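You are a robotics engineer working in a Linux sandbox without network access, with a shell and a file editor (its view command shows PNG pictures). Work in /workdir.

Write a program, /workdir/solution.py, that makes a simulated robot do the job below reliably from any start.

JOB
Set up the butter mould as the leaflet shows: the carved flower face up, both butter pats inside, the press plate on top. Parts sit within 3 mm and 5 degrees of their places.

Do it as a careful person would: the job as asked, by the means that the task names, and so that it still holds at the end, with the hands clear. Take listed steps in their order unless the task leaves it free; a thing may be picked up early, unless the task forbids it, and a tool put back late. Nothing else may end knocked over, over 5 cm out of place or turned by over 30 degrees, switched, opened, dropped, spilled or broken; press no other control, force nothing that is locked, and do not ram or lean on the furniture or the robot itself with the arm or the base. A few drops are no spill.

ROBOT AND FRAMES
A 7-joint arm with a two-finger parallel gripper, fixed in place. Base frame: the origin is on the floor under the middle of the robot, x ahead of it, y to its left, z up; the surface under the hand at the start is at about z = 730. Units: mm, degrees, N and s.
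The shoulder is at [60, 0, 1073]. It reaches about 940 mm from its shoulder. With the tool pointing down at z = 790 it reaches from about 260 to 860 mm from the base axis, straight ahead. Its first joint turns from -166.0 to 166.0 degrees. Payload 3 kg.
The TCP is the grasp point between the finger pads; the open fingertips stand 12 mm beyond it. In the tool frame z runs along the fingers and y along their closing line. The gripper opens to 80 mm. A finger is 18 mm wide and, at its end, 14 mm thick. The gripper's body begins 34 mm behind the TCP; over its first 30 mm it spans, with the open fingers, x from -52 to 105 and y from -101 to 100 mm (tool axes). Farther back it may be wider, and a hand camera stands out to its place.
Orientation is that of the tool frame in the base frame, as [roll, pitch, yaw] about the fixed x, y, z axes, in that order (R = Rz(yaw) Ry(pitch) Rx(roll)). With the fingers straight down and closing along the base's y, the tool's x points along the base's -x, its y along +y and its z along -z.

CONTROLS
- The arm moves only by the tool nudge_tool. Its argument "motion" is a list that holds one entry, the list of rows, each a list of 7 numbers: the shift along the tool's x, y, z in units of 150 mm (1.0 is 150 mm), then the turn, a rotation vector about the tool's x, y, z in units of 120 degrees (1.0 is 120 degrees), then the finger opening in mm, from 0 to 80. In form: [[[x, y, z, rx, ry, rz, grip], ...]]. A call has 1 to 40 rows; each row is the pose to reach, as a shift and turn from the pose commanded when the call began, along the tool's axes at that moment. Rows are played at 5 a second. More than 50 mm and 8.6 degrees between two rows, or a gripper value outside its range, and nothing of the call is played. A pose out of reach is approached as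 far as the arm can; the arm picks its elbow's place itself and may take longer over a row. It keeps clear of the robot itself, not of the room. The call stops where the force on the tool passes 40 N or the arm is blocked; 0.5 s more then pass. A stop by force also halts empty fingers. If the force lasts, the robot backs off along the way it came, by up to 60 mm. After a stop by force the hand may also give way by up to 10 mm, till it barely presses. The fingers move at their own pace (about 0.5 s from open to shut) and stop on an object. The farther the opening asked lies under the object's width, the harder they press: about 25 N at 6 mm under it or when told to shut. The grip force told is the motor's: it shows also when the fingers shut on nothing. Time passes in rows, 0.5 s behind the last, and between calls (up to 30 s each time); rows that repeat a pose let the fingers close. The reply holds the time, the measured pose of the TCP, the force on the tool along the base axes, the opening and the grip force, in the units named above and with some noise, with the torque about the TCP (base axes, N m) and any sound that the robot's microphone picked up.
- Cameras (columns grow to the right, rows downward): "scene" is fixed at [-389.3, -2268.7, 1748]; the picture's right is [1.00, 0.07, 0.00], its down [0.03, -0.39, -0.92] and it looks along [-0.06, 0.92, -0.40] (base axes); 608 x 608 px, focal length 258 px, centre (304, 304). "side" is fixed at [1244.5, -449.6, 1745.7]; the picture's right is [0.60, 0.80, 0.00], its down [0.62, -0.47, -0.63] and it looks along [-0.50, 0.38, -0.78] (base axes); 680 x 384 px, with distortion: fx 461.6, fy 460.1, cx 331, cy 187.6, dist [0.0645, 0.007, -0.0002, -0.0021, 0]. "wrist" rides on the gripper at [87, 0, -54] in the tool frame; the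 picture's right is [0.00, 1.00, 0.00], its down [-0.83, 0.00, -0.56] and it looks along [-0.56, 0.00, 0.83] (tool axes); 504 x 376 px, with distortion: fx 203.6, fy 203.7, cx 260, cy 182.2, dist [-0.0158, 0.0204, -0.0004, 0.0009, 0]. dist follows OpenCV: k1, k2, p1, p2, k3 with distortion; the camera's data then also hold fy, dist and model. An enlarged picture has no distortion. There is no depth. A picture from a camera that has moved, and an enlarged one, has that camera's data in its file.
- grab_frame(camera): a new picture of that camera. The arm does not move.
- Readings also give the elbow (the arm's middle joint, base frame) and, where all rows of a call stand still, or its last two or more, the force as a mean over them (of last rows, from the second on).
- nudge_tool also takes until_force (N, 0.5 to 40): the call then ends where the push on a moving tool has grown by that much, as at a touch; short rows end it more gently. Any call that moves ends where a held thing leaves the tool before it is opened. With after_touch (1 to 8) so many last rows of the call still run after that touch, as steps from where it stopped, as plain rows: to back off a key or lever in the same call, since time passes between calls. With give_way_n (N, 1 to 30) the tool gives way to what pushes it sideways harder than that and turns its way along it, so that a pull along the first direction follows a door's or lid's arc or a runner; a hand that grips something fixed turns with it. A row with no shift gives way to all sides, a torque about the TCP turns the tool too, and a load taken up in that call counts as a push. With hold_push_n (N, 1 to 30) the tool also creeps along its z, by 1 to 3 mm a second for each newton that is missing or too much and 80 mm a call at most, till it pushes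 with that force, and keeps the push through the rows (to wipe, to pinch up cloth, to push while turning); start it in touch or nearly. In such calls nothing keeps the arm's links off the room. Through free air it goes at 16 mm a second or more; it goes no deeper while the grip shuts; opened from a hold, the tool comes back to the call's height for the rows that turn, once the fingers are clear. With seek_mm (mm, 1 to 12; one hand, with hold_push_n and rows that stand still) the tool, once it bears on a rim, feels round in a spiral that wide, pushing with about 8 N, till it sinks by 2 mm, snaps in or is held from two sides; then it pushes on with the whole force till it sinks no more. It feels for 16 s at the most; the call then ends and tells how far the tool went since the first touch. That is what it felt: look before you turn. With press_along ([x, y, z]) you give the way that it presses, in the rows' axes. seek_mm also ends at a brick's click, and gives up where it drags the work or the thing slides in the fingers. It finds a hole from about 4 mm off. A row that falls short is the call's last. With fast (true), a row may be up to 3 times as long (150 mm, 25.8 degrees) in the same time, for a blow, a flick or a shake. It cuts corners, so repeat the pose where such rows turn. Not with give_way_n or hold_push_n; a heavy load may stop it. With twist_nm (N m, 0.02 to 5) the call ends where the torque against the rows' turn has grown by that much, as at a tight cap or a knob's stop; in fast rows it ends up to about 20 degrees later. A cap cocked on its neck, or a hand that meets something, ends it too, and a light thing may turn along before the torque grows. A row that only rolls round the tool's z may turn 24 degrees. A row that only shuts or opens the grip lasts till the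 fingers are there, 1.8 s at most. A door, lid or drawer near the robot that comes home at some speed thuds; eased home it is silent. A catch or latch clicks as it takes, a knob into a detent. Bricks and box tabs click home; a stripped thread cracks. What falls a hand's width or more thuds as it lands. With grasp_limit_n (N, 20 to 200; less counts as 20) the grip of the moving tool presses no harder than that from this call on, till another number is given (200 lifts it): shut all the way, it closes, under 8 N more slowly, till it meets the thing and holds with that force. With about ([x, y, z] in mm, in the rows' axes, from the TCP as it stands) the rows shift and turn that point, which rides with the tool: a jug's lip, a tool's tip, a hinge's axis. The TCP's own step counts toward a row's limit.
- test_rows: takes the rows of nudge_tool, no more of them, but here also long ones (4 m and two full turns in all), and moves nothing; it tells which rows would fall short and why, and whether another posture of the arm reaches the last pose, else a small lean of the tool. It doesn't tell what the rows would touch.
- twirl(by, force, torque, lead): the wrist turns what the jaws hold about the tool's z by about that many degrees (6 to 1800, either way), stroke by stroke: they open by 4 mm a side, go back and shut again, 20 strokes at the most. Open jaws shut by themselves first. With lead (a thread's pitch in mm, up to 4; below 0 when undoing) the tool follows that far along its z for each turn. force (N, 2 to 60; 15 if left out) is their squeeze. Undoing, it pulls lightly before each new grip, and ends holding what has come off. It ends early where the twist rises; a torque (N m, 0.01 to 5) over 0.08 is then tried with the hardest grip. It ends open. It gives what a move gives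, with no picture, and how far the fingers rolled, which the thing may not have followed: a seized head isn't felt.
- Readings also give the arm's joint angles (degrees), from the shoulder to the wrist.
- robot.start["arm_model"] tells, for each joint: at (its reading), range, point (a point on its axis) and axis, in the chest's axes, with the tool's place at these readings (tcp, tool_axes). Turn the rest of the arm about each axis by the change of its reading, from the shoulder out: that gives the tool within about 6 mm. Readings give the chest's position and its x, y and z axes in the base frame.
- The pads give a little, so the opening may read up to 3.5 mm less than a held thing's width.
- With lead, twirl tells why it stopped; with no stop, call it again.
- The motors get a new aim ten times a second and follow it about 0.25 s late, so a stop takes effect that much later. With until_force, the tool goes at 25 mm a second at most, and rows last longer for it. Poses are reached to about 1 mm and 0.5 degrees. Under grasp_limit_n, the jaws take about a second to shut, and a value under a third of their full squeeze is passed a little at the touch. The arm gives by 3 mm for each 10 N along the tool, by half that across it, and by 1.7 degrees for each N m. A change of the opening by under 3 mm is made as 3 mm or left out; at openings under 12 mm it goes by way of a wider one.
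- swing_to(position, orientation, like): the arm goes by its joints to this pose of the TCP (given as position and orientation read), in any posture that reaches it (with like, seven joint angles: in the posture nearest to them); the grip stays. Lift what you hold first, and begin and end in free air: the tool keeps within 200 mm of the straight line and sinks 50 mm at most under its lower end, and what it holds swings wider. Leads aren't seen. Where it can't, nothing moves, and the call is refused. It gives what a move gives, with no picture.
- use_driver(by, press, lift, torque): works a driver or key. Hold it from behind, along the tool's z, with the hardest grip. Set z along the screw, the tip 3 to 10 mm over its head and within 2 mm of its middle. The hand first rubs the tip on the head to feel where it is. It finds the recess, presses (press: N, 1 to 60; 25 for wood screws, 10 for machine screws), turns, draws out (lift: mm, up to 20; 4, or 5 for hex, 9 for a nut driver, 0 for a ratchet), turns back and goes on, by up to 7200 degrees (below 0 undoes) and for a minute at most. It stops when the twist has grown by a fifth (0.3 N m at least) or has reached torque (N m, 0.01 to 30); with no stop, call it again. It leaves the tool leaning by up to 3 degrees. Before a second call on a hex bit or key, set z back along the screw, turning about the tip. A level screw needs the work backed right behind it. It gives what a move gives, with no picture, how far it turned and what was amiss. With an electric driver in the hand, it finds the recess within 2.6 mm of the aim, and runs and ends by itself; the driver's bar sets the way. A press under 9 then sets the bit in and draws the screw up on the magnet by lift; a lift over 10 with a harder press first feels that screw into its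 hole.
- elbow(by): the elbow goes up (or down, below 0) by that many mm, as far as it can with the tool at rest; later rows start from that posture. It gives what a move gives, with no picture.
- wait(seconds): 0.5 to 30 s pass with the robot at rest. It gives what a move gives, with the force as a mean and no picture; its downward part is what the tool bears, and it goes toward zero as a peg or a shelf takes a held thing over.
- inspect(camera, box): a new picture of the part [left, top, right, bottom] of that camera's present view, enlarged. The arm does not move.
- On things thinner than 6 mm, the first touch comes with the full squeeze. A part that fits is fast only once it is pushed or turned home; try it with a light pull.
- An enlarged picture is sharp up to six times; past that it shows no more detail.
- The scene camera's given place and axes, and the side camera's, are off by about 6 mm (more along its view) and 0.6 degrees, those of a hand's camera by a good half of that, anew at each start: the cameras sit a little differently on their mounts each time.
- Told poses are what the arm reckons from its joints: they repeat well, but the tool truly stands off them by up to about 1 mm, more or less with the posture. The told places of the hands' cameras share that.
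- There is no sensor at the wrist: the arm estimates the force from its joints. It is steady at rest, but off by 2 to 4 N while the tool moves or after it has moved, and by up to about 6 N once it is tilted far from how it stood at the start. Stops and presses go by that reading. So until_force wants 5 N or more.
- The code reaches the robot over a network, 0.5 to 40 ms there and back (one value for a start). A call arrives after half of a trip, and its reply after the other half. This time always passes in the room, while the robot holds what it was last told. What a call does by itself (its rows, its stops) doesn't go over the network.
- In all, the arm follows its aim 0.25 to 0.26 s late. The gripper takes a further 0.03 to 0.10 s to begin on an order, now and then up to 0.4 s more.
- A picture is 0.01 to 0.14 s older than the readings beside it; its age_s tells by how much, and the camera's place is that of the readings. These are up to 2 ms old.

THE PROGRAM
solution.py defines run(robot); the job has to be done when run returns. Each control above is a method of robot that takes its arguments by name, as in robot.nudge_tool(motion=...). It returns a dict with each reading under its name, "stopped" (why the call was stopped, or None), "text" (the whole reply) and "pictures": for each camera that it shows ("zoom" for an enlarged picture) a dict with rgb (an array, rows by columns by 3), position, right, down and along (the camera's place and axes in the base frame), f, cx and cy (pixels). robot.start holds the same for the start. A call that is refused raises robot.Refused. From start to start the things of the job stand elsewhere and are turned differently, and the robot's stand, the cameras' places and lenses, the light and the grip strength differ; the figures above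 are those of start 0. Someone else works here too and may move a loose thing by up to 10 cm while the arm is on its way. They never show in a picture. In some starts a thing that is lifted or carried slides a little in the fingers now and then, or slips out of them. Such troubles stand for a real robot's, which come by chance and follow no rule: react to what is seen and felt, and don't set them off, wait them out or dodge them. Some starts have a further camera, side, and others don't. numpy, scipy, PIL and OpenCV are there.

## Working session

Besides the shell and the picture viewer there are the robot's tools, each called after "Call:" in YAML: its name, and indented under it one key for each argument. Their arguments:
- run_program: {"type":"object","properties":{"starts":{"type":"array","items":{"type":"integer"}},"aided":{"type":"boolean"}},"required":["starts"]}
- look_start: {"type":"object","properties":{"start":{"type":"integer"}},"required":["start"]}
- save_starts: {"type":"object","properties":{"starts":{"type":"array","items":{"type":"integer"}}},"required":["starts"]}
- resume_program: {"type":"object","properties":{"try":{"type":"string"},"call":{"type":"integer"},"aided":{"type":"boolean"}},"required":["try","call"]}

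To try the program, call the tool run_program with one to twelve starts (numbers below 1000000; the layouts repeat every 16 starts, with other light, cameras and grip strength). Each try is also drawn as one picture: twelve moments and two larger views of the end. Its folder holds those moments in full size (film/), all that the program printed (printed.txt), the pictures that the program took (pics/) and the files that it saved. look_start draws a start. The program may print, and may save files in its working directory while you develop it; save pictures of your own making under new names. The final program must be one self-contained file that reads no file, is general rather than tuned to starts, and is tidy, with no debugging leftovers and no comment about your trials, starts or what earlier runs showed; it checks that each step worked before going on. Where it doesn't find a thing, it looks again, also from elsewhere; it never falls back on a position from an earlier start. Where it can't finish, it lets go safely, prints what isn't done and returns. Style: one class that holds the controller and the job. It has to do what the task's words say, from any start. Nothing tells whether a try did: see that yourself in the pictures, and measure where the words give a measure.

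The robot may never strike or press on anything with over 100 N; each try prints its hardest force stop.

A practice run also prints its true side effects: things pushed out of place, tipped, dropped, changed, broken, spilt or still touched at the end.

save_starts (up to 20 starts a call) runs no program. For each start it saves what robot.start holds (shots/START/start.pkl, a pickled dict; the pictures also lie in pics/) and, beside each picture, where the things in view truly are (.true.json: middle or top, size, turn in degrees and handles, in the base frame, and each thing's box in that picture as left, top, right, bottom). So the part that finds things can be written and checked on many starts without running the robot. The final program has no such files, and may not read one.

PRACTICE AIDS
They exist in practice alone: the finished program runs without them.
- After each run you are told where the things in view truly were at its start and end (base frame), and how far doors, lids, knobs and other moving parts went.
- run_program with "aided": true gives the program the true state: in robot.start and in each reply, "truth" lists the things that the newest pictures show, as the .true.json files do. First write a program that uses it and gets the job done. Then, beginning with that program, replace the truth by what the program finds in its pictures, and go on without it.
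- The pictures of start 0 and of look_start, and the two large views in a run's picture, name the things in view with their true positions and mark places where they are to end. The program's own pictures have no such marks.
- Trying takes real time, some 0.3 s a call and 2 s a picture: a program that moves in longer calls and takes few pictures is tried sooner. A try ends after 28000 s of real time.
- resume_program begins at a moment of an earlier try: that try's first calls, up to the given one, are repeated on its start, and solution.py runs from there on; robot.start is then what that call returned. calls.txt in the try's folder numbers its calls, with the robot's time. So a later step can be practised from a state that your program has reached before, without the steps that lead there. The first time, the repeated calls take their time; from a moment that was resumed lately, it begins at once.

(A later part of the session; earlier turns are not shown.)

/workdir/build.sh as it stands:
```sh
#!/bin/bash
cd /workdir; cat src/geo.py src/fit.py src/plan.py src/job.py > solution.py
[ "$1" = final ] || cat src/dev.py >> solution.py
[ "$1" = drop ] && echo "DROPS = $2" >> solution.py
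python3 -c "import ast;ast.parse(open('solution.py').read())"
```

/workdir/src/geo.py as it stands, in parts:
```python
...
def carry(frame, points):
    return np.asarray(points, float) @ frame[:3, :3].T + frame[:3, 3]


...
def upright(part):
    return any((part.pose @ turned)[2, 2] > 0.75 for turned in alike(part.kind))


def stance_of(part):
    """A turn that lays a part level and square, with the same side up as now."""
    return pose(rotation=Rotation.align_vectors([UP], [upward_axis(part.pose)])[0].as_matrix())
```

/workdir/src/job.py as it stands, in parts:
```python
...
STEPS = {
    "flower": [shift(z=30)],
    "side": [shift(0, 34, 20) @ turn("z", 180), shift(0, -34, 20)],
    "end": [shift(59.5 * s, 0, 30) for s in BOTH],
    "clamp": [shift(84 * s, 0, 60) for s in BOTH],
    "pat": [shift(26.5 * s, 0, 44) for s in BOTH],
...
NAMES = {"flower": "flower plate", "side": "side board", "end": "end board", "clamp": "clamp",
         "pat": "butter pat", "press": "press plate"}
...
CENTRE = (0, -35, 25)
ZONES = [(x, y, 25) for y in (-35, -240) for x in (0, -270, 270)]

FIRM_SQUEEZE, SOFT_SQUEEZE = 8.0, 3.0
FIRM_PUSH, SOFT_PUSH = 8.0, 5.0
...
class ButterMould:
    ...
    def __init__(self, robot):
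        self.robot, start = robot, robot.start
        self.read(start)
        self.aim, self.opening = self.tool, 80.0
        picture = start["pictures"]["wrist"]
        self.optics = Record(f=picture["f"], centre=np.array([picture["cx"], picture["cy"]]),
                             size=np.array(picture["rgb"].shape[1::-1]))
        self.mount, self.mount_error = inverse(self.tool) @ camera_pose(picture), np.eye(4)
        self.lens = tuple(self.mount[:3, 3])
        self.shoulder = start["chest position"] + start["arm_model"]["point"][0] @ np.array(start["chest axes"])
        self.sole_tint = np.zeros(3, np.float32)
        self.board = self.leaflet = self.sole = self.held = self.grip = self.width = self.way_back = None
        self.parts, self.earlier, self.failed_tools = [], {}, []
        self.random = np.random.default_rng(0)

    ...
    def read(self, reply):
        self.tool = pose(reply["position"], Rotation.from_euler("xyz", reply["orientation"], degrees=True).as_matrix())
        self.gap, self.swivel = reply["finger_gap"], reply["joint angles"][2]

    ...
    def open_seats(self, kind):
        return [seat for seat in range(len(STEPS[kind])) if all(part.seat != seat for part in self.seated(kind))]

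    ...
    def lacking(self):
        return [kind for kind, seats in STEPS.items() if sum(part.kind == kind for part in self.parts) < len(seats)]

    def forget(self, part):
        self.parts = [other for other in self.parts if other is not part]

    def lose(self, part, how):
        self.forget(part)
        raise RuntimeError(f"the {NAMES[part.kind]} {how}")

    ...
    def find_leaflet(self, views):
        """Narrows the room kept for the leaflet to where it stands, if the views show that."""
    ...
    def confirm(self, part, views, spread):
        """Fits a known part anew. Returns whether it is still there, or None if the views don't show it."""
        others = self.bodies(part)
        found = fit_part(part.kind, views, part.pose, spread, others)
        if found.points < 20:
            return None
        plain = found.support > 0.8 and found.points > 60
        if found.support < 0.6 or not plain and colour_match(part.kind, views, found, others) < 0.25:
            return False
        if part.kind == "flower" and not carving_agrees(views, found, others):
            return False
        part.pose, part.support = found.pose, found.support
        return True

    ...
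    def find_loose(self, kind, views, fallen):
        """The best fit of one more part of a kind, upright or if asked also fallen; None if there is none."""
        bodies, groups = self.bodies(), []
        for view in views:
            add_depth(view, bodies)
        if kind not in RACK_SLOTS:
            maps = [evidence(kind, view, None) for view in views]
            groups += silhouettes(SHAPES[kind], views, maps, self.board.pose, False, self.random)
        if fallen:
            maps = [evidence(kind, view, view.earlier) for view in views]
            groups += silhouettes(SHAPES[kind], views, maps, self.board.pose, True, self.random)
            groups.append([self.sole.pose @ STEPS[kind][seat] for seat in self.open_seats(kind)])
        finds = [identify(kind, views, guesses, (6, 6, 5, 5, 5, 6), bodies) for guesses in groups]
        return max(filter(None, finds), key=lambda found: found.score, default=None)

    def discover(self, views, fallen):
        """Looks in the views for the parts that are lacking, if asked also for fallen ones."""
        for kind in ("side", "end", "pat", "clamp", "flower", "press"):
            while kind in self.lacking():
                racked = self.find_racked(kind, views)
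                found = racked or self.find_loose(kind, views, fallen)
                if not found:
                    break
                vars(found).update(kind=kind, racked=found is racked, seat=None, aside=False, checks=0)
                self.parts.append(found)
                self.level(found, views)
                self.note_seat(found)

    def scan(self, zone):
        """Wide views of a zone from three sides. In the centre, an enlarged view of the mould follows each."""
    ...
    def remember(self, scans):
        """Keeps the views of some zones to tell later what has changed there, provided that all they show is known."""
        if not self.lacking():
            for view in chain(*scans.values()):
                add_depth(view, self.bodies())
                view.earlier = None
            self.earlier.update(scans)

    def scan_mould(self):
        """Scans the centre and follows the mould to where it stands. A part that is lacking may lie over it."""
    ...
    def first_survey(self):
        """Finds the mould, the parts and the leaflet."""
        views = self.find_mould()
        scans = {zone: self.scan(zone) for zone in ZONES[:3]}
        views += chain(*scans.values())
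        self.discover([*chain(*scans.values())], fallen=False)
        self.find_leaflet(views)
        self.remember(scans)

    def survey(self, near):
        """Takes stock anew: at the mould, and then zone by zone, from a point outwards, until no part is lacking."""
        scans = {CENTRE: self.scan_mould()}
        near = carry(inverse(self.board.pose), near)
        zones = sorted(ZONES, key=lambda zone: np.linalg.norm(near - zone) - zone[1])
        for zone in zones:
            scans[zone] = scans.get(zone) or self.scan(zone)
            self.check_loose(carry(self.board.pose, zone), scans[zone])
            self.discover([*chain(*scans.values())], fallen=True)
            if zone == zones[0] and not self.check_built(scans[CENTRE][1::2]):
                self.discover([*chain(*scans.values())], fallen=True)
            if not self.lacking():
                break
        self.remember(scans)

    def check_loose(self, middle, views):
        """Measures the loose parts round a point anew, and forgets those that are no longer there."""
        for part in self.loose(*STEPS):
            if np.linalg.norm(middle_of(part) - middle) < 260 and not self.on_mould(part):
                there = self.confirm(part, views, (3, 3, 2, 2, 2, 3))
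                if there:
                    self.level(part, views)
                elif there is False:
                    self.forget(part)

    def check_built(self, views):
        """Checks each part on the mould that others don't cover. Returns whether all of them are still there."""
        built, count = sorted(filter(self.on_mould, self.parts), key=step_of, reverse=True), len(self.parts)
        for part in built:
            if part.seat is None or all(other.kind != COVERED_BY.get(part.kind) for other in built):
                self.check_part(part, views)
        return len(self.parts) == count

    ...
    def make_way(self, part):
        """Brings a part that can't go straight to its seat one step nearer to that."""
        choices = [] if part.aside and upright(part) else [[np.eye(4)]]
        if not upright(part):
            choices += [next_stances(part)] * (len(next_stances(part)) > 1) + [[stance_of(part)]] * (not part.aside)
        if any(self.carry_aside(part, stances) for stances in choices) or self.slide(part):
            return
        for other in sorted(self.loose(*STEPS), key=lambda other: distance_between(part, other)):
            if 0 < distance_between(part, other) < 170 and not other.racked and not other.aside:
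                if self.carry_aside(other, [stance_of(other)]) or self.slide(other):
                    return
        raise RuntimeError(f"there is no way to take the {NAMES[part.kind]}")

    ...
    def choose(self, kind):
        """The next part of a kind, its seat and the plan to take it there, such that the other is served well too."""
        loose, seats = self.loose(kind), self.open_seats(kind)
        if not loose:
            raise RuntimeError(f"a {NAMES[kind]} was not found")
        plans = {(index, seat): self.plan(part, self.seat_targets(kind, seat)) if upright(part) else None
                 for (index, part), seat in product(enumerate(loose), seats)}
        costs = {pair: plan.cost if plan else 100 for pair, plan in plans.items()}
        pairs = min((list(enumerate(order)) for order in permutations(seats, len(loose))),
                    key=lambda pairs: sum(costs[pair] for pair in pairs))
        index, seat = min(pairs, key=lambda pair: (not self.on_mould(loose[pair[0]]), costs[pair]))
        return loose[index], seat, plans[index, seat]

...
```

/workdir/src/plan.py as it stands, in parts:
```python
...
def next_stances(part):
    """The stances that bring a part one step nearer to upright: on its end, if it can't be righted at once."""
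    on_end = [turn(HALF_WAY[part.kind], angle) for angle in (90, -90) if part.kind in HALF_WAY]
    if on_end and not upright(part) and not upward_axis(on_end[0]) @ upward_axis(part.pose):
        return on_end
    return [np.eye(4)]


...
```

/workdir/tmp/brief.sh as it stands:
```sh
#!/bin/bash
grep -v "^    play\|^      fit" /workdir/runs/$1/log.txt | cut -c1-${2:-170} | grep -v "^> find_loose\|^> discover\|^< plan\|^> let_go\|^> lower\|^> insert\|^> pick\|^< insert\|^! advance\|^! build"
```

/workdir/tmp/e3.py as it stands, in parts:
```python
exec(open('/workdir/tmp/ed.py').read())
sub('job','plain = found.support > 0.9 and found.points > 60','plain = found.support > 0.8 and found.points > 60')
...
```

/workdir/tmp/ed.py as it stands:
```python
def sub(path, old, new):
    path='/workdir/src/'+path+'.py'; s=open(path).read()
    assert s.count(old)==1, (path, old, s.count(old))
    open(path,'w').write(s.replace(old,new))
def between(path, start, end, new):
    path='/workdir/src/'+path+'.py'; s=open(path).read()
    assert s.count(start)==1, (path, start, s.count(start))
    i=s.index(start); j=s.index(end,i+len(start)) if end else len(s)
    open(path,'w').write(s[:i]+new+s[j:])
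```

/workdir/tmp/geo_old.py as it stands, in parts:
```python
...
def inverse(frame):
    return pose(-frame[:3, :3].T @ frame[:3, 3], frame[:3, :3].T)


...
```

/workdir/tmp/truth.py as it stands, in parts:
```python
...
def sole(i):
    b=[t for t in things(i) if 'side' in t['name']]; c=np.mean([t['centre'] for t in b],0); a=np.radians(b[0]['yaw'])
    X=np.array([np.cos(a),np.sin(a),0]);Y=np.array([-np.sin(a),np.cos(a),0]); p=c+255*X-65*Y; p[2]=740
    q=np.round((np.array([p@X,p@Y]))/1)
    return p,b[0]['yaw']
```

```bash
cd /workdir; cat > tmp/e4.py <<'E'
exec(open('/workdir/tmp/ed.py').read())
sub('job','''        self.parts, self.earlier, self.failed_tools = [], {}, []
''','''        self.parts, self.last_seen, self.earlier, self.failed_tools = [], {}, {}, []
''')
sub('job','''        self.parts = [other for other in self.parts if other is not part]
''','''        self.parts = [other for other in self.parts if other is not part]
        self.last_seen[part.kind] = part.pose
''')
sub('job','''            groups.append([self.sole.pose @ STEPS[kind][seat] for seat in self.open_seats(kind)])
''','''            groups.append([self.sole.pose @ STEPS[kind][seat] for seat in self.open_seats(kind)])
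            if kind in self.last_seen:
                groups.append([self.last_seen[kind]])
''')
sub('job','''    def discover(self, views, fallen):
        """Looks in the views for the parts that are lacking, if asked also for fallen ones."""
''','''    def discover(self, scans, fallen=True, least_support=0.0):
        """Looks in the views of some zones for the parts that are lacking, if asked also for fallen ones."""
        views = [*chain(*scans.values())]
''')
sub('job','''                if not found:
                    break
                vars''','''                if not found or found.support < least_support:
                    break
                vars''')
sub('job','''        views += chain(*scans.values())
        self.discover([*chain(*scans.values())], fallen=False)
        self.find_leaflet(views)
''','''        self.discover(scans, fallen=False)
        self.find_leaflet([*views, *chain(*scans.values())])
''')
between('job','''        """Takes stock anew: at the mould''','''    def check_loose''','''        """Takes stock anew: at the mould, and then zone by zone, from a point outwards, until no part is lacking.

        A doubtful find counts only if no zone shows a better one.
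        """
        scans = {CENTRE: self.scan_mould()}
        near = carry(inverse(self.board.pose), near)
        zones = sorted(ZONES, key=lambda zone: np.linalg.norm(near - zone) - zone[1])
        for zone in zones:
            scans[zone] = scans.get(zone) or self.scan(zone)
            self.check_loose(carry(self.board.pose, zone), scans[zone])
            self.discover(scans, least_support=PLAIN)
            if zone == zones[0] and not self.check_built(scans[CENTRE][1::2]):
                self.discover(scans, least_support=PLAIN)
            if not self.lacking():
                break
        self.discover(scans)
        self.remember(scans)

''')
sub('job','plain = found.support > 0.8 and','plain = found.support > PLAIN and')
sub('job','''FIRM_SQUEEZE, SOFT_SQUEEZE =''','''# A fit is beyond doubt if this share of its outline lies on edges.
PLAIN = 0.78

FIRM_SQUEEZE, SOFT_SQUEEZE =''')
between('job','''        choices = [] if part.aside''','''        if any(self.carry_aside''','''        choices = [] if part.aside and upright(part) else [[np.eye(4)]]
        if len(next_stances(part)) > 1:
            choices.append(next_stances(part))
        if not upright(part) and not part.aside:
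            choices.append([stance_of(part)])
''')
sub('job','''        raise RuntimeError(f"there is no way to take the {NAMES[part.kind]}")''','''        self.lose(part, "can't be taken as it lies")''')
sub('job','''f"a {NAMES[kind]} was not found"''','''f"no {NAMES[kind]} was found"''')
E
python3 tmp/e4.py; ./build.sh drop "dict(end=1, clamp=1, side=1, flower=1, pat=1, press=1)"; bash tmp/brief.sh 030_start22 150 | grep -B6 -A3 "pat is no longer\|press plate does not" | grep -v "^   [a-z]* \[" | head -40; bash tmp/brief.sh 030_start19 150 | grep -B8 -A6 "did not stay" | grep -v "^   [a-z]* \[" | head -24
```

```text
> advance pat t=1208 call=627 cpu=281
! pick: RuntimeError('the butter pat is no longer where it was')
> free_hand t=1230 call=630 cpu=283
> build  t=1234 call=632 cpu=283
> survey  t=1234 call=632 cpu=283
--
< lower True [-0.02  1.28 86.56  0.45 -0.12  0.21]
> check_placed press 0 t=1482 call=780 cpu=325
> check_mould t=1482 call=780 cpu=325
< misfit press [2.01 0.77]
< misfit clamp [0.94 1.94]
< misfit clamp [0.19 0.7 ]
! check_placed: RuntimeError('the press plate does not sit in its place')
> build  t=1494 call=792 cpu=326
> survey  t=1494 call=792 cpu=326
< misfit press [1.91 0.71]
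> advance side t=308 call=168 cpu=140
> make_way side t=308 call=168 cpu=141
> carry_aside side  t=308 call=168 cpu=141
< carry_aside False
> carry_aside side  t=308 call=168 cpu=141
< pick gap=75.8 at [368.8  622.28 772.06  78.5  -43.77 -21.42]
> set_down   t=352 call=174 cpu=181
! set_down: RuntimeError('the side board did not stay where it was put')
! carry_aside: RuntimeError('the side board did not stay where it was put')
! make_way: RuntimeError('the side board did not stay where it was put')
> build  t=375 call=186 cpu=181
> survey  t=375 call=186 cpu=181
< find_loose side [-105.65 -312.29   -4.23   83.46  -35.25  -36.36] mid [131.66 374.36 736.53] s=0.82 c=1.00 e=0.61 n=868
< misfit flower [0.61 1.76]
< survey 
```

```bash
cd /workdir && ls && wc -l src/*.py && cat build.sh && ls runs | tail -5
```

```text
build.sh
old
pics
runs
shots
solution.py
src
start0
tmp
   129 src/dev.py
   434 src/fit.py
   257 src/geo.py
   804 src/job.py
   310 src/plan.py
   115 src/survey_dev.py
  2049 total
#!/bin/bash
cd /workdir; cat src/geo.py src/fit.py src/plan.py src/job.py > solution.py
[ "$1" = final ] || cat src/dev.py >> solution.py
[ "$1" = drop ] && echo "DROPS = $2" >> solution.py
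python3 -c "import ast;ast.parse(open('solution.py').read())"
029_start21
030_start16
030_start17
030_start19
030_start22
```

```bash
cd /workdir && cat src/geo.py src/fit.py
```

```text
"""Sets up the butter mould as the leaflet shows, guided by the wrist camera and by touch.

Lengths are in mm and angles in degrees; poses are 4 x 4 matrices. A part's origin is the middle
of its underside. The mould's frame is the sole's: x along it, y towards the leaflet, z up.
A body is a record of a shape and its pose.
"""
from functools import lru_cache
from itertools import chain, permutations, product, zip_longest
from types import SimpleNamespace as Record

import cv2
import numpy as np
from numpy.linalg import inv as inverse
from scipy.ndimage import gaussian_filter1d, maximum_filter1d
from scipy.optimize import least_squares
from scipy.spatial.transform import Rotation

UP = np.array([0.0, 0.0, 1.0])
X, Y, Z = np.eye(3)
BOTH = (1, -1)


# ---------------------------------------------------------------- poses

def pose(position=(0, 0, 0), rotation=None):
    matrix = np.eye(4)
    matrix[:3, 3] = position
    if rotation is not None:
        matrix[:3, :3] = rotation
    return matrix


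def shift(x=0.0, y=0.0, z=0.0):
    return pose((x, y, z))


def turn(axis, angle):
    return pose(rotation=Rotation.from_euler(axis, angle, degrees=True).as_matrix())


def carry(frame, points):
    return np.asarray(points, float) @ frame[:3, :3].T + frame[:3, 3]


def from_step(step):
    """The pose of a shift and a rotation vector, given as six numbers."""
    return pose(step[:3], Rotation.from_rotvec(step[3:], degrees=True).as_matrix())


def to_step(frame):
    return np.r_[frame[:3, 3], Rotation.from_matrix(frame[:3, :3]).as_rotvec(degrees=True)]


def apart(first, second):
    """The distance and the angle between two poses."""
    return np.linalg.norm(to_step(inverse(first) @ second).reshape(2, 3), axis=1)


def unit(vectors):
    return vectors / np.maximum(np.linalg.norm(vectors, axis=-1, keepdims=True), 1e-9)


def dot(first, second):
    return (first * second).sum(-1, keepdims=True)


def heading(vectors):
    return np.degrees(np.arctan2(vectors[..., 1], vectors[..., 0]))


def wrap(angle):
    return (angle + 180) % 360 - 180


def upward_axis(place):
    """The axis of a frame that points up the most, with its sign."""
    axis = np.abs(place[2, :3]).argmax()
    return np.eye(3)[axis] * np.sign(place[2, axis])


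def levelled(place, point, axis=None):
    """A frame turned about a point till one of its axes, by default the most upward, points straight up."""
    righting = Rotation.align_vectors([UP], [place[:3, :3] @ (upward_axis(place) if axis is None else axis)])[0]
    return pose(point, righting.as_matrix()) @ pose(-point) @ place


def lattice(*axes):
    """All combinations of the given values, one to a row."""
    return np.stack(np.meshgrid(*axes, indexing="ij"), -1).reshape(-1, len(axes)).astype(float)


# ---------------------------------------------------------------- shapes made of boxes

def box(x0, x1, y0, y1, z0, z1):
    return np.sort(np.array([[x0, y0, z0], [x1, y1, z1]], float), axis=0)


def bounds_of(boxes):
    return np.array([boxes[:, 0].min(0), boxes[:, 1].max(0)])


def inside(points, boxes):
    return ((points[..., None, :] > boxes[:, 0]) & (points[..., None, :] < boxes[:, 1])).all(-1).any(-1)


def ray_spans(starts, rays, boxes):
    """How far along each ray it enters and leaves each box."""
    enter, leave = -np.inf, np.inf
    for axis in range(3):
        start, ray = starts[..., axis, None], rays[..., axis, None]
        first, second = ((boxes[:, end, axis] - start) / np.where(np.abs(ray) < 1e-9, 1e-9, ray) for end in (0, 1))
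        enter, leave = np.maximum(enter, np.minimum(first, second)), np.minimum(leave, np.maximum(first, second))
    return enter, leave


def surface(boxes, spacing):
    """Points on the outer faces of a set of boxes, and the normals there."""
    points, normals = [], []
    for corners, axis, end in product(boxes, range(3), range(2)):
        lines = [np.linspace(low, high, int(np.ceil((high - low) / spacing)) + 1) for low, high in corners.T]
        lines[axis] = corners[end, axis:axis + 1]
        points.append(lattice(*lines))
        normals.append(np.tile(np.eye(3)[axis] * (2 * end - 1), (len(points[-1]), 1)))
    points, normals = np.vstack(points), np.vstack(normals)
    outer = ~inside(points + 0.1 * normals, boxes + [[-0.01], [0.01]])
    return points[outer], normals[outer]


def outer_edges(grid, filled, bevel, spacing):
    """Points along the convex edges of a grid's filled cells: place, direction and both normals."""
    edges, axes = [], np.eye(3)
    for along in range(3):
        first, second = (along + 1) % 3, (along + 2) % 3
        padded = np.pad(filled.transpose(first, second, along), 1)
        for i, j, a, b in product(range(len(grid[first])), range(len(grid[second])), range(2), range(2)):
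            around = padded[i:i + 2, j:j + 2]
            convex = around[a, b] & (around.sum((0, 1)) == 1)
            for low, high in grid[along][np.flatnonzero(np.diff(convex))].reshape(-1, 2):
                low, high = low + bevel + 0.5, high - bevel - 0.5
                count = int(np.clip(round((high - low) / spacing), 3, 40))
                for at in low + (np.arange(count) + 0.5) / count * (high - low):
                    point = grid[first][i] * axes[first] + grid[second][j] * axes[second] + at * axes[along]
                    edges.append([point, axes[along], (1 - 2 * a) * axes[first], (1 - 2 * b) * axes[second]])
    return np.array(edges)


def make_shape(solid, cuts=(), extras=(), bevel=1.0, spacing=3.0):
    """The shape of a box less some cuts. Extras hide and collide, but give no edges to fit."""
    every = np.array([solid, *cuts])
    grid = [np.unique(every[:, :, axis]) for axis in range(3)]
    cells = np.stack(np.meshgrid(*[(line[1:] + line[:-1]) / 2 for line in grid], indexing="ij"), -1)
    filled = ~inside(cells, every[1:])
    boxes, left = [], filled.copy()
    while left.any():
        low = np.argwhere(left)[0]
        high = low + 1
        for axis, more in enumerate(np.eye(3, dtype=int)):
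            while high[axis] < left.shape[axis] and filled[tuple(map(slice, low, high + more))].all():
                high += more
        left[tuple(map(slice, low, high))] = False
        boxes.append([[grid[axis][i] for axis, i in enumerate(end)] for end in (low, high)])
    skin, normals = surface(np.array(boxes), 2 * spacing)
    boxes = np.array([*boxes, *extras])
    return Record(boxes=boxes, bevel=bevel, edges=outer_edges(grid, filled, bevel, spacing), skin=skin,
                  normals=normals, middle=solid.mean(0), bounds=bounds_of(boxes))


def joined(shapes, places):
    """One shape made of several that stand square to each other."""
    boxes, edges = [], []
    for shape, place in zip(shapes, places):
        boxes.append(np.sort(carry(place, shape.boxes), axis=1))
        if shape.bevel < 2:
            edges.append(shape.edges @ place[:3, :3].T + np.outer([1, 0, 0, 0], place[:3, 3]))
    boxes = np.vstack(boxes)
    return Record(boxes=boxes, bevel=0.6, edges=np.vstack(edges), middle=shapes[0].middle, bounds=bounds_of(boxes))


def corners_of(body):
    return carry(body.pose, lattice(*body.shape.bounds.T))


def middle_of(body):
    return carry(body.pose, body.shape.middle)


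def distance_between(first, second):
    return np.linalg.norm(middle_of(first) - middle_of(second))


def resting(shape, rotation, foot):
    """The pose of a shape, so turned, with its middle over a point and its lowest corner level with that."""
    depth = ((shape.skin - shape.middle) @ rotation[2, :3]).min()
    return pose(foot - depth * UP) @ rotation @ pose(-shape.middle)


# ---------------------------------------------------------------- the things of the job

TABLE_HEIGHT, BOARD_THICKNESS = 730.0, 10.0
WORK_BOARD = make_shape(box(-380, 380, -140, 140, -BOARD_THICKNESS, 0), spacing=20, bevel=0.3,
                        extras=[box(-325, -185, 3, 107, 0, 16), box(-343, -237, -99, -51, 0, 16)])
LEAFLET = make_shape(box(-210, 210, 0, 3, 0, 305), extras=[box(-210, 210, 3, 150, 0, 305)], bevel=0, spacing=6)
LEAFLET_ZONE = make_shape(box(-350, 350, -18, 160, 0, 320), spacing=100)
LEAFLET_PLACE = shift(0, 170, -BOARD_THICKNESS) @ turn("x", -30)
SOLE = make_shape(box(-125, 125, -65, 65, 0, 30), [box(-101, 101, 27 * s, 41 * s, 20, 30) for s in BOTH],
                  [box(28 * s, 36 * s, -4, 4, 30, 36) for s in BOTH], bevel=0.3, spacing=4)
KNOB_HEIGHT = 42.0
SHAPES = {
    "flower": make_shape(box(-53, 53, -27, 27, 0, 14)),
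    "side": make_shape(box(-100, 100, -6, 6, 0, 76),
                       [box(75 * s, 93 * s, -6, 6, 64, 76) for s in BOTH]
                       + [box(53.5 * s, 65.5 * s, 1, 6, 0, 76) for s in BOTH]),
    "end": make_shape(box(-5, 5, -32.5, 32.5, 0, 66)),
    "clamp": make_shape(box(-8, 8, -53, 53, 0, 52), [box(-8, 8, -41, 41, 0, 24)]),
    "pat": make_shape(box(-24.5, 24.5, -25, 25, 0, 42), bevel=5),
    "press": make_shape(box(-53, 53, -27, 27, 2, 16),
                        extras=[box(-45, 45, -19, 19, 0, 2), box(-8, 8, -8, 8, 16, 28), box(-16, 16, -16, 16, 28, 54)]),
}

# The range of tints of each thing's lit faces, less the sole's. Tints are differences of logarithms: hue (red and
# blue against green, which neither shade nor glare changes), paleness (blue against red) and light (green).
COLOURS = {
    "flower": box(-0.19, -0.06, 0.16, 0.5, 0.35, 1.1),
    "side": box(-0.14, -0.04, 0.1, 0.45, 0.3, 1.1),
    "end": box(0.08, 0.18, -0.15, 0.35, -1.1, 0.2),
    "clamp": box(0.6, 1.15, -0.5, 0.2, -1.3, 0.1),
    "pat": box(-0.6, -0.38, -0.25, 0.15, 0.3, 1.2),
    "press": box(-0.16, -0.06, 0.12, 0.4, 0.25, 1.0),
    "knob": box(0.05, 0.2, 0.0, 0.4, -1.2, 0.1),
}
IN_SHADE = box(-0.1, 0.1, -0.3, 0.1, -2, 0.5)
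PALE_WOOD = ("flower", "side", "press")


# The turns about its middle that leave a part as it was, and those that change it only a little.
SAME = {"flower": ["z"], "side": [], "end": ["z", "x", "y"], "clamp": ["z"], "pat": ["z", "x", "y"], "press": ["z"]}
NEARLY_SAME = {"flower": [("x", 180)], "end": [("x", 90)], "pat": [("z", 90)]}
NEARLY_SQUARE = ("end", "pat")


def own_turns(kind, turns):
    """No turn, and the given ones about a part's middle."""
    middle = pose(SHAPES[kind].middle)
    return [np.eye(4), *(middle @ turn(*one) @ inverse(middle) for one in turns)]


def alike(kind):
    return own_turns(kind, [(axis, 180) for axis in SAME[kind]])


def upright(part):
    return any((part.pose @ turned)[2, 2] > 0.75 for turned in alike(part.kind))


def stance_of(part):
    """A turn that lays a part level and square, with the same side up as now."""
    return pose(rotation=Rotation.align_vectors([UP], [upward_axis(part.pose)])[0].as_matrix())

# ---------------------------------------------------------------- the hand

def hand_boxes(gap, lens):
    """The hand in the tool frame, for a finger opening and the camera's place."""
    half = gap / 2
    boxes = [box(-18, 18, -101, 101, -46, -34), box(-23, 23, -101, 101, -75, -46),
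             box(-33, 33, -101, 101, -112, -75), box(-55, 55, -70, 70, -260, -112),
             box(-52, -30, -16, 16, -82, -46), box(23, 80, -6, 6, -102, -68)]
    for s in BOTH:
        boxes += [box(-9, 9, s * half, s * (half + 14), -7, 12),
                  box(-10, 10, s * (half + 6), s * (half + 19), -15, -7),
                  box(-11, 11, s * (half + 10), s * (half + 25), -34, -15)]
    return np.array([*boxes, box(-13, 21, -13, 13, -30, 6) + lens])


# ---------------------------------------------------------------- fitting shapes to pictures

def project(view, points):
    seen = carry(inverse(view.camera), points)
    return view.centre + view.f * seen[..., :2] / np.maximum(seen[..., 2:], 1.0)


def sample(image, pixels):
    """The image's values at a 2-D array of pixels; zero outside the picture."""
    pixels = pixels.astype(np.float32)
    return cv2.remap(image, pixels[..., 0], pixels[..., 1], cv2.INTER_LINEAR)


def values_at(view, image, points):
    """An image's values at points that its view shows."""
    columns, rows = np.rint(project(view, points)).astype(int).T
    return image[rows, columns]


def likeness(tints, colour):
    """How well each tint fits a colour, from 0 to 1."""
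    return np.exp(-0.5 * np.square((tints - np.clip(tints, *colour)) / (0.03, 0.06, 0.08)).sum(-1)).astype(np.float32)


def visible(view, points, bodies):
    """Tells which points the view shows, given the bodies that may hide them."""
    pixels = project(view, points)
    shown = ((pixels > 6) & (pixels < np.array(view.image.shape[1::-1]) - 7)).all(1)
    for body in [*bodies, view.hand]:
        back = inverse(body.pose)
        eye, hidden = carry(back, view.camera[:3, 3]), np.flatnonzero(shown)
        for boxes in (body.shape.bounds[None], body.shape.boxes):
            if len(hidden):
                enter, leave = ray_spans(eye, carry(back, points[hidden]) - eye, boxes)
                hidden = hidden[((enter < leave) & (enter < 1) & (leave > 0)).any(1)]
        shown[hidden] = False
    return shown


def outline(view, shape, place, frame, bodies):
    """The edges of a shape that a view shows.

    For each edge point: its pixel, the outward normal there, how far it moves along that normal
    for a step of the shape in the given frame, the pixels per mm, and how much it counts.
    """
    corner, along, face1, face2 = shape.edges.transpose(1, 0, 2)
    outward = unit(face1 + face2)
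    core = corner - shape.bevel * (face1 + face2)
    sight = unit(carry(inverse(place), view.camera[:3, 3]) - core)
    facing = np.array([(sight * face1).sum(1), (sight * face2).sum(1)])
    rim = facing.min(0) < 0.05
    grazing = unit(np.cross(along, sight))
    grazing *= np.sign((grazing * outward).sum(1))[:, None]
    points = carry(place, core + shape.bevel * np.where(rim[:, None], grazing, outward))
    keep = (facing.max(0) > 0.08) & (np.abs((sight * along).sum(1)) < 0.97) & (rim | (shape.bevel < 2))
    keep[keep] = visible(view, carry(place, (corner + 0.5 * outward)[keep]),
                         [*bodies, Record(shape=shape, pose=place)])
    points, to_camera = points[keep], view.camera[:3, :3]
    seen = carry(inverse(view.camera), points)
    along = along[keep] @ place[:3, :3].T @ to_camera
    tangent = unit(along[:, :2] - seen[:, :2] / seen[:, 2:] * along[:, 2:])
    normal = np.c_[-tangent[:, 1], tangent[:, 0]]
    scale = view.f / seen[:, 2]
    pull = np.c_[normal, -(normal * seen[:, :2]).sum(1) / seen[:, 2]] @ to_camera.T * scale[:, None]
    sign = np.where((pull @ place[:3, :3] * outward[keep]).sum(1) < 0, -1.0, 1.0)[:, None]
    pull = sign * pull @ frame[:3, :3]
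    slope = np.c_[pull, np.radians(np.cross(carry(inverse(frame), points), pull))]
    lit = ((np.array([face1, face2]) @ place[2, :3] > 0.6) & (facing > 0.08)).any(0)
    return Record(view=view, pixels=project(view, points), normal=sign * normal, slope=slope, scale=scale,
                  weight=np.select([lit & rim, lit, rim], [1.0, 0.7, 0.5], 0.25)[keep])


def outlines(views, shape, place, frame, bodies):
< truncated lines 347-432 >
...max() > 3:
        narrow = np.minimum(spread, np.maximum(spread / 4, 1))
        places = [search(views, shape, place, frame, narrow, bodies)[0] for place in (*places, expected)]
    fits = [refine(views, shape, place, expected, frame, spread, bodies) for place in places]
    return max(fits, key=lambda found: (found.support - 0.3 * found.error) * min(found.points, 50))


def telling_edges(views, shape, places, bodies):
    """For each pair of poses, how much better the views bear out the edges that only the first of them has."""
    scores = np.zeros((len(places), len(places)))
    for view in views:
        lines = [outline(view, shape, place, place, bodies) for place in places]
        for (i, line), (j, other) in permutations(enumerate(lines), 2):
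            if len(line.pixels) > 2:
                scale = np.maximum(line.scale, 1.3)[:, None]
                ways = (line.pixels[:, None] - other.pixels) / scale[..., None]
                shared = (np.abs(dot(ways, line.normal[:, None])[..., 0]) < 1.5) & (np.linalg.norm(ways, axis=-1) < 4)
                shared &= np.abs(line.normal @ other.normal.T) > 0.9
                met = (edge_strength(line, 8)[1] * (np.abs(np.arange(-8, 9)) <= scale)).max(1)
                scores[i, j] += (line.weight * (met - 0.55))[~shared.any(1)].sum()
    return scores - scores.T


def fit_part(kind, views, expected, spread, bodies):
    """Fits a part near a pose. A side board is also turned the way that its notches and grooves show."""
    shape, frame = SHAPES[kind], pose(carry(expected, SHAPES[kind].middle))
    found = fit(views, shape, expected, spread, bodies, frame)
    if kind == "side":
        places = [found.pose @ turned for turned in own_turns(kind, [(axis, 180) for axis in "xyz"])]
        leads = telling_edges(views, shape, places, bodies).min(1)
        if leads[0] < -1:
            found = fit(views, shape, places[leads.argmax()], spread, bodies, frame)
    return found


def calibrate(views, sole):
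    """The camera's true place on its mount and the sole's pose, from views of the sole from all round."""
    fits = [fit([view], SOLE, sole, (6, 6, 4, 0.5, 0.5, 1.5), [], sole) for view in views]
    fits = [(view, refine([view], SOLE, found.pose, found.pose, sole, (10, 10, 10, 3, 3, 3), []))
            for view, found in zip(views, fits) if found.support > 0.5]
    if len(fits) < 4:
        return None
    wobble = np.diag(np.square([0.3, 0.3, 0.3, 0.05, 0.05, 0.05]))
    weights = [np.linalg.cholesky(np.linalg.inv(4 * np.linalg.inv(found.information + 1e-3 * np.eye(6)) + wobble)).T
               for _, found in fits]

    def misfit(steps):
        mount, back = from_step(steps[:6]), inverse(sole @ from_step(steps[6:]))
        errors = [weight @ to_step(back @ view.told @ mount @ inverse(view.camera) @ found.pose)
                  for weight, (view, found) in zip(weights, fits)]
        height = sole[2, 3] + steps[8] - TABLE_HEIGHT - BOARD_THICKNESS
        return np.concatenate([*errors, steps[:6] / [4, 4, 4, 0.4, 0.4, 0.4], steps[9:11] / 0.05, [height / 2]])

    steps = least_squares(misfit, np.zeros(12), loss="soft_l1", f_scale=2).x
    return from_step(steps[:6]), sole @ from_step(steps[6:])


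# ---------------------------------------------------------------- finding things

def find_work_board(view):
    """The best match for the blue work board in a view, and the share of it that matches."""
    cell, level = 5.0, TABLE_HEIGHT + BOARD_THICKNESS
    line = np.arange(-1200, 1200, cell)
    pixels = project(view, lattice(line, line, [level])).reshape(len(line), -1, 2)
    tint = view.tints[..., 1]
    fingers = carry(view.hand.pose, lattice([11], (-60, -56, 56, 60), range(-32, -16, 2)))
    blue = np.clip((tint - np.median(values_at(view, tint, fingers)) - 0.12) / 0.15, 0, 1).astype(np.float32)
    blue, other = sample(blue, pixels), sample(1 - blue, pixels)
    near = np.arange(-420, 421, cell)
    best = (-np.inf, None)
    for yaw in range(0, 180, 3):
        x, y, _ = np.abs(carry(turn("z", -yaw), lattice(near, near, [0]))).T.reshape(3, len(near), -1)
        kernel = np.select([(x < 125) & (y < 65), (x < 380) & (y < 140), (x < 405) & (y < 175)], [-0.5, 1, -0.6])
        score = (cv2.filter2D(blue, -1, kernel, borderType=cv2.BORDER_CONSTANT)
                 - 0.3 * cv2.filter2D(other, -1, kernel.clip(0), borderType=cv2.BORDER_CONSTANT))
        if score.max() > best[0]:
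            middle = line[list(np.unravel_index(score.argmax(), score.shape))]
            facing_away = abs(wrap(yaw + 90 - heading(middle))) < 90
            best = score.max(), shift(*middle, level) @ turn("z", yaw if facing_away else yaw - 180)
    return best[1], best[0] * cell ** 2 / (760 * 280)


def camera_pose(picture):
    axes = Rotation.from_matrix(np.array([picture["right"], picture["down"], picture["along"]]).T)
    return pose(picture["position"], axes.as_matrix())


def upward_tints(views, body, bodies):
    """The colours of a body's upward faces, for each view that shows them."""
    shape = body.shape
    points = shape.skin + 0.3 * shape.normals
    within = inside(shape.skin - 4 * shape.normals, shape.boxes + [[0.5], [-0.5]])
    points = carry(body.pose, points[within & (shape.normals @ body.pose[2, :3] > 0.6)])
    tints = [values_at(view, view.tints, points[visible(view, points, [*bodies, body])]) for view in views]
    return [some for some in tints if len(some) > 3]


def carving_agrees(views, body, bodies):
    """Whether the flower shows on the side of the plate that should carry it, and not on the other."""
    verdicts = []
    for view, (height, outward) in product(views, ((14.3, 1), (-0.3, -1))):
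        points = carry(body.pose, lattice(range(-20, 21, 2), range(-20, 21, 2), [height]))
        shown = visible(view, points, [*bodies, body])
        if shown.mean() > 0.5 and outward * unit(view.camera[:3, 3] - points[0]) @ body.pose[:3, 2] > 0.35:
            light = values_at(view, view.tints[..., 2], points[shown])
            verdicts.append(((light < np.percentile(light, 70) - 0.25).mean() > 0.08) == (outward > 0))
    return 2 * sum(verdicts) >= len(verdicts)


def knob_match(views, place, bodies):
    """How well the colours fit a knob on a plate at a pose, from 0 to 1."""
    points = carry(place, lattice((-7, 0, 7), (-7, 0, 7), (KNOB_HEIGHT - 4, KNOB_HEIGHT + 4)))
    tints = np.vstack([values_at(view, view.tints, points[visible(view, points, bodies)]) for view in views])
    return likeness(tints, COLOURS["knob"]).sum() / max(len(tints), 1)


def marks_agree(kind, views, body, bodies):
    """Tells the two plates apart, and the flower plate's two faces, by knob and carving."""
    if kind != "flower":
        return kind != "press" or knob_match(views, body.pose, bodies) > 0.25
    level = [body.pose @ turned for turned in own_turns(kind, NEARLY_SAME[kind]) if (body.pose @ turned)[2, 2] > 0.9]
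    return carving_agrees(views, body, bodies) and all(knob_match(views, place, bodies) < 0.4 for place in level)


def colour_match(kind, views, body, bodies):
    """How well the colours at a body's place fit a kind of part, from 0 to 1."""
    return max((likeness(some, COLOURS[kind]).mean() for some in upward_tints(views, body, bodies)), default=0.0)


def add_depth(view, bodies):
    """Notes in a view which point of the known bodies or the table each pixel should show, and its depth."""
    size, eye = view.image.shape[:2], view.camera[:3, 3]
    rays = (lattice(*map(range, size))[:, ::-1] - view.centre) / view.f @ view.camera[:3, :2].T + view.camera[:3, 2]
    rays = rays.reshape(*size, 3).astype(np.float32)
    sparse = rays[::2, ::2]
    depth = (eye[2] - TABLE_HEIGHT) / np.maximum(-sparse[..., 2], 0.05)
    for body in [*bodies, view.hand]:
        back = inverse(body.pose)
        start, ways = carry(back, eye), sparse @ back[:3, :3].T
        near = np.less(*ray_spans(start, ways, body.shape.bounds[None]))[..., 0]
        enter, leave = ray_spans(start, ways[near], body.shape.boxes)
        depth[near] = np.minimum(depth[near], np.where((enter < leave) & (enter > 0), enter, np.inf).min(1))
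    view.depth = cv2.resize(depth.astype(np.float32), size[::-1], interpolation=cv2.INTER_NEAREST)
    view.points = eye + view.depth[..., None] * rays


def depth_of(view, points):
    return (points - view.camera[:3, 3]) @ view.camera[:3, 2]


def evidence(kind, view, earlier):
    """For each pixel, from -1 to 1, whether it shows a part of a kind that is not yet known.

    That is told by colour, and by what has changed wherever an earlier view shows the same surface.
    """
    like = likeness(view.tints, COLOURS[kind])
    if kind in PALE_WOOD:
        window = np.ones([int(100 * view.f / (view.camera[2, 3] - TABLE_HEIGHT))] * 2, np.uint8)
        like *= np.clip(cv2.morphologyEx(view.tints[..., 2], cv2.MORPH_TOPHAT, window) / 0.1 - 1.4, 0, 1)
    bare = (view.points[..., 2] < TABLE_HEIGHT + BOARD_THICKNESS + 5).astype(np.uint8)
    by_colour = (1.4 * like - 0.4) * cv2.erode(bare, np.ones((7, 7), np.uint8))
    if earlier is None:
        return by_colour
    pixels = project(earlier, view.points)
    same = np.abs(sample(earlier.depth, pixels) - depth_of(earlier, view.points)) < 6
    change = np.linalg.norm(view.tints - sample(earlier.tints, pixels), axis=-1)
    change = cv2.morphologyEx(np.clip(change / 0.15 - 0.8, 0, 1), cv2.MORPH_OPEN, np.ones((3, 3), np.uint8))
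    return np.where(same, 1.7 * change * likeness(view.tints, COLOURS[kind] + IN_SHADE) - 0.7, by_colour)


def marked(view, image, points):
    """An image's values at a 2-D array of points; zero where its view can't show them."""
    pixels = project(view, points)
    return sample(image, pixels) * (depth_of(view, points) < sample(view.depth, pixels) + 3)


def coverage(shape, frames, views, maps):
    """How well a shape's silhouette covers maps of evidence, for each of many frames at its middle."""
    some = np.random.default_rng(0).choice(len(shape.skin), 100)
    turns = frames[:, :3, :3].swapaxes(1, 2)
    points, normals = (shape.skin[some] - shape.middle) @ turns + frames[:, None, :3, 3], shape.normals[some] @ turns
    facing = (dot(normals, unit(view.camera[:3, 3] - points))[..., 0].clip(0) for view in views)
    return sum((share * marked(view, image, points)).mean(1) for share, view, image in zip(facing, views, maps))


def scattered(frames, count, spread, random):
    """Each of some frames, followed by frames that are shifted and turned from it at random, count in all."""
    steps = (random.normal(size=(len(frames), count, 6)) * spread * (np.arange(count) > 0)[:, None]).reshape(-1, 6)
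    frames = frames.repeat(count, 0)
    frames[:, :3, :3] = Rotation.from_rotvec(steps[:, 3:], degrees=True).as_matrix() @ frames[:, :3, :3]
    frames[:, :3, 3] += steps[:, :3]
    return frames


def leaders(frames, scores, count):
    """The frames with the best scores, but only a third of them from about one place while others are left."""
    best = frames[np.argsort(-scores)[:1500]]
    near = np.linalg.norm(best[:, None, :3, 3] - best[:, :3, 3], axis=-1) < 45
    return best[np.argsort(np.tril(near, -1).sum(1) >= count / 3, kind="stable")[:count]]


def silhouettes(shape, views, maps, board, fallen, random):
    """For each of a few places, poses in which a shape covers maps of evidence. It is upright unless fallen."""
    corners = lattice(*shape.bounds.T) - shape.middle
    low, high = (0, 135) if fallen else (shape.middle[2] - BOARD_THICKNESS, shape.middle[2])
    middles = carry(board, random.uniform((-540, -380, low), (600, 230, high), (400, 500, 3)))
    votes = sum(marked(view, cv2.blur(image, (7, 7)), middles).clip(-0.2) for view, image in zip(views, maps))
    odds = votes.clip(1e-3).ravel() ** 2
    frames = np.array([pose(middle) for middle in random.choice(middles.reshape(-1, 3), 1000, p=odds / odds.sum())])
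    freedom = np.array([1, 1, 1, 2, 2, 2] if fallen else [1, 1, 0.2, 0, 0, 2])
    frames = scattered(frames, 16, freedom * (3, 3, 3, 60, 60, 60), random)
    scores = coverage(shape, frames, views, maps)
    for count, width in ((60, 9), (60, 7), (50, 5), (40, 4), (30, 3), (20, 2), (15, 1.5)):
        frames = scattered(leaders(frames, scores, count), 50, freedom * width, random)
        frames[:, 2, 3] = np.maximum(frames[:, 2, 3], TABLE_HEIGHT - 3 - (frames[:, 2, :3] @ corners.T).min(1))
        scores = coverage(shape, frames, views, maps)
        best = scores.reshape(count, 50).argmax(1) + 50 * np.arange(count)
        frames, scores = frames[best], scores[best]
    frames, groups = frames[scores > max(0.03, scores.max() / 4)], []
    while len(frames):
        near = np.linalg.norm(frames[:, :3, 3] - frames[0, :3, 3], axis=1) < 45
        groups.append(scattered(frames[near], 10, freedom * (4, 4, 4, 6, 6, 12), random) @ pose(-shape.middle))
        frames = frames[~near]
    return groups


def shortlist(views, shape, guesses, spread, bodies):
    """The few poses, searched for round many guessed ones, whose outlines meet the most edges."""
    for keep in (5 + len(guesses) // 15, 3):
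        tried = [search(views, shape, guess, pose(carry(guess, shape.middle)), np.array(spread, float), bodies,
                        (1200, 400, 300, 200)) for guess in guesses]
        guesses = [place for place, _ in sorted(tried, key=lambda trial: -trial[1])[:keep]]
    return guesses


def best_fit(kind, views, guesses, spread, bodies):
    """The best fit of a part near some poses or their near likenesses; None if none looks like the part."""
    found = []
    for guess, turned in product(guesses, own_turns(kind, NEARLY_SAME.get(kind, []))):
        body = fit_part(kind, views, guess @ turned, spread, bodies)
        body.colour = colour_match(kind, views, body, bodies)
        body.score = body.support + 0.3 * body.colour - 0.3 * body.error
        vacant = all(distance_between(body, other) > 9 for other in bodies)
        if vacant and body.support > 0.6 and body.points > 30 and body.colour > 0.4:
            found += [body] if marks_agree(kind, views, body, bodies) else []
    return max(found, key=lambda body: body.score, default=None)


def identify(kind, views, guesses, spread, bodies):
    """Fits a part from the most promising of many guessed poses."""
    return best_fit(kind, views, shortlist(views, SHAPES[kind], guesses, spread, bodies), np.minimum(spread, 3), bodies)


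def find_shifted(views, shape, place, bodies):
    """The best fit of a large thing that may have been slid from its place."""
    steps = lattice(range(-120, 121, 30), range(-120, 121, 30), range(-30, 31, 15))
    guesses = [place @ shift(x, y) @ turn("z", yaw) for x, y, yaw in steps if np.hypot(x, y) < 130]
    fits = [fit(views, shape, guess, (4, 4, 1, 0.2, 0.2, 2), bodies)
            for guess in shortlist(views, shape, guesses, (14, 14, 1, 0.2, 0.2, 6), bodies)]
    return max(fits, key=lambda found: found.support * min(found.points, 100))
```

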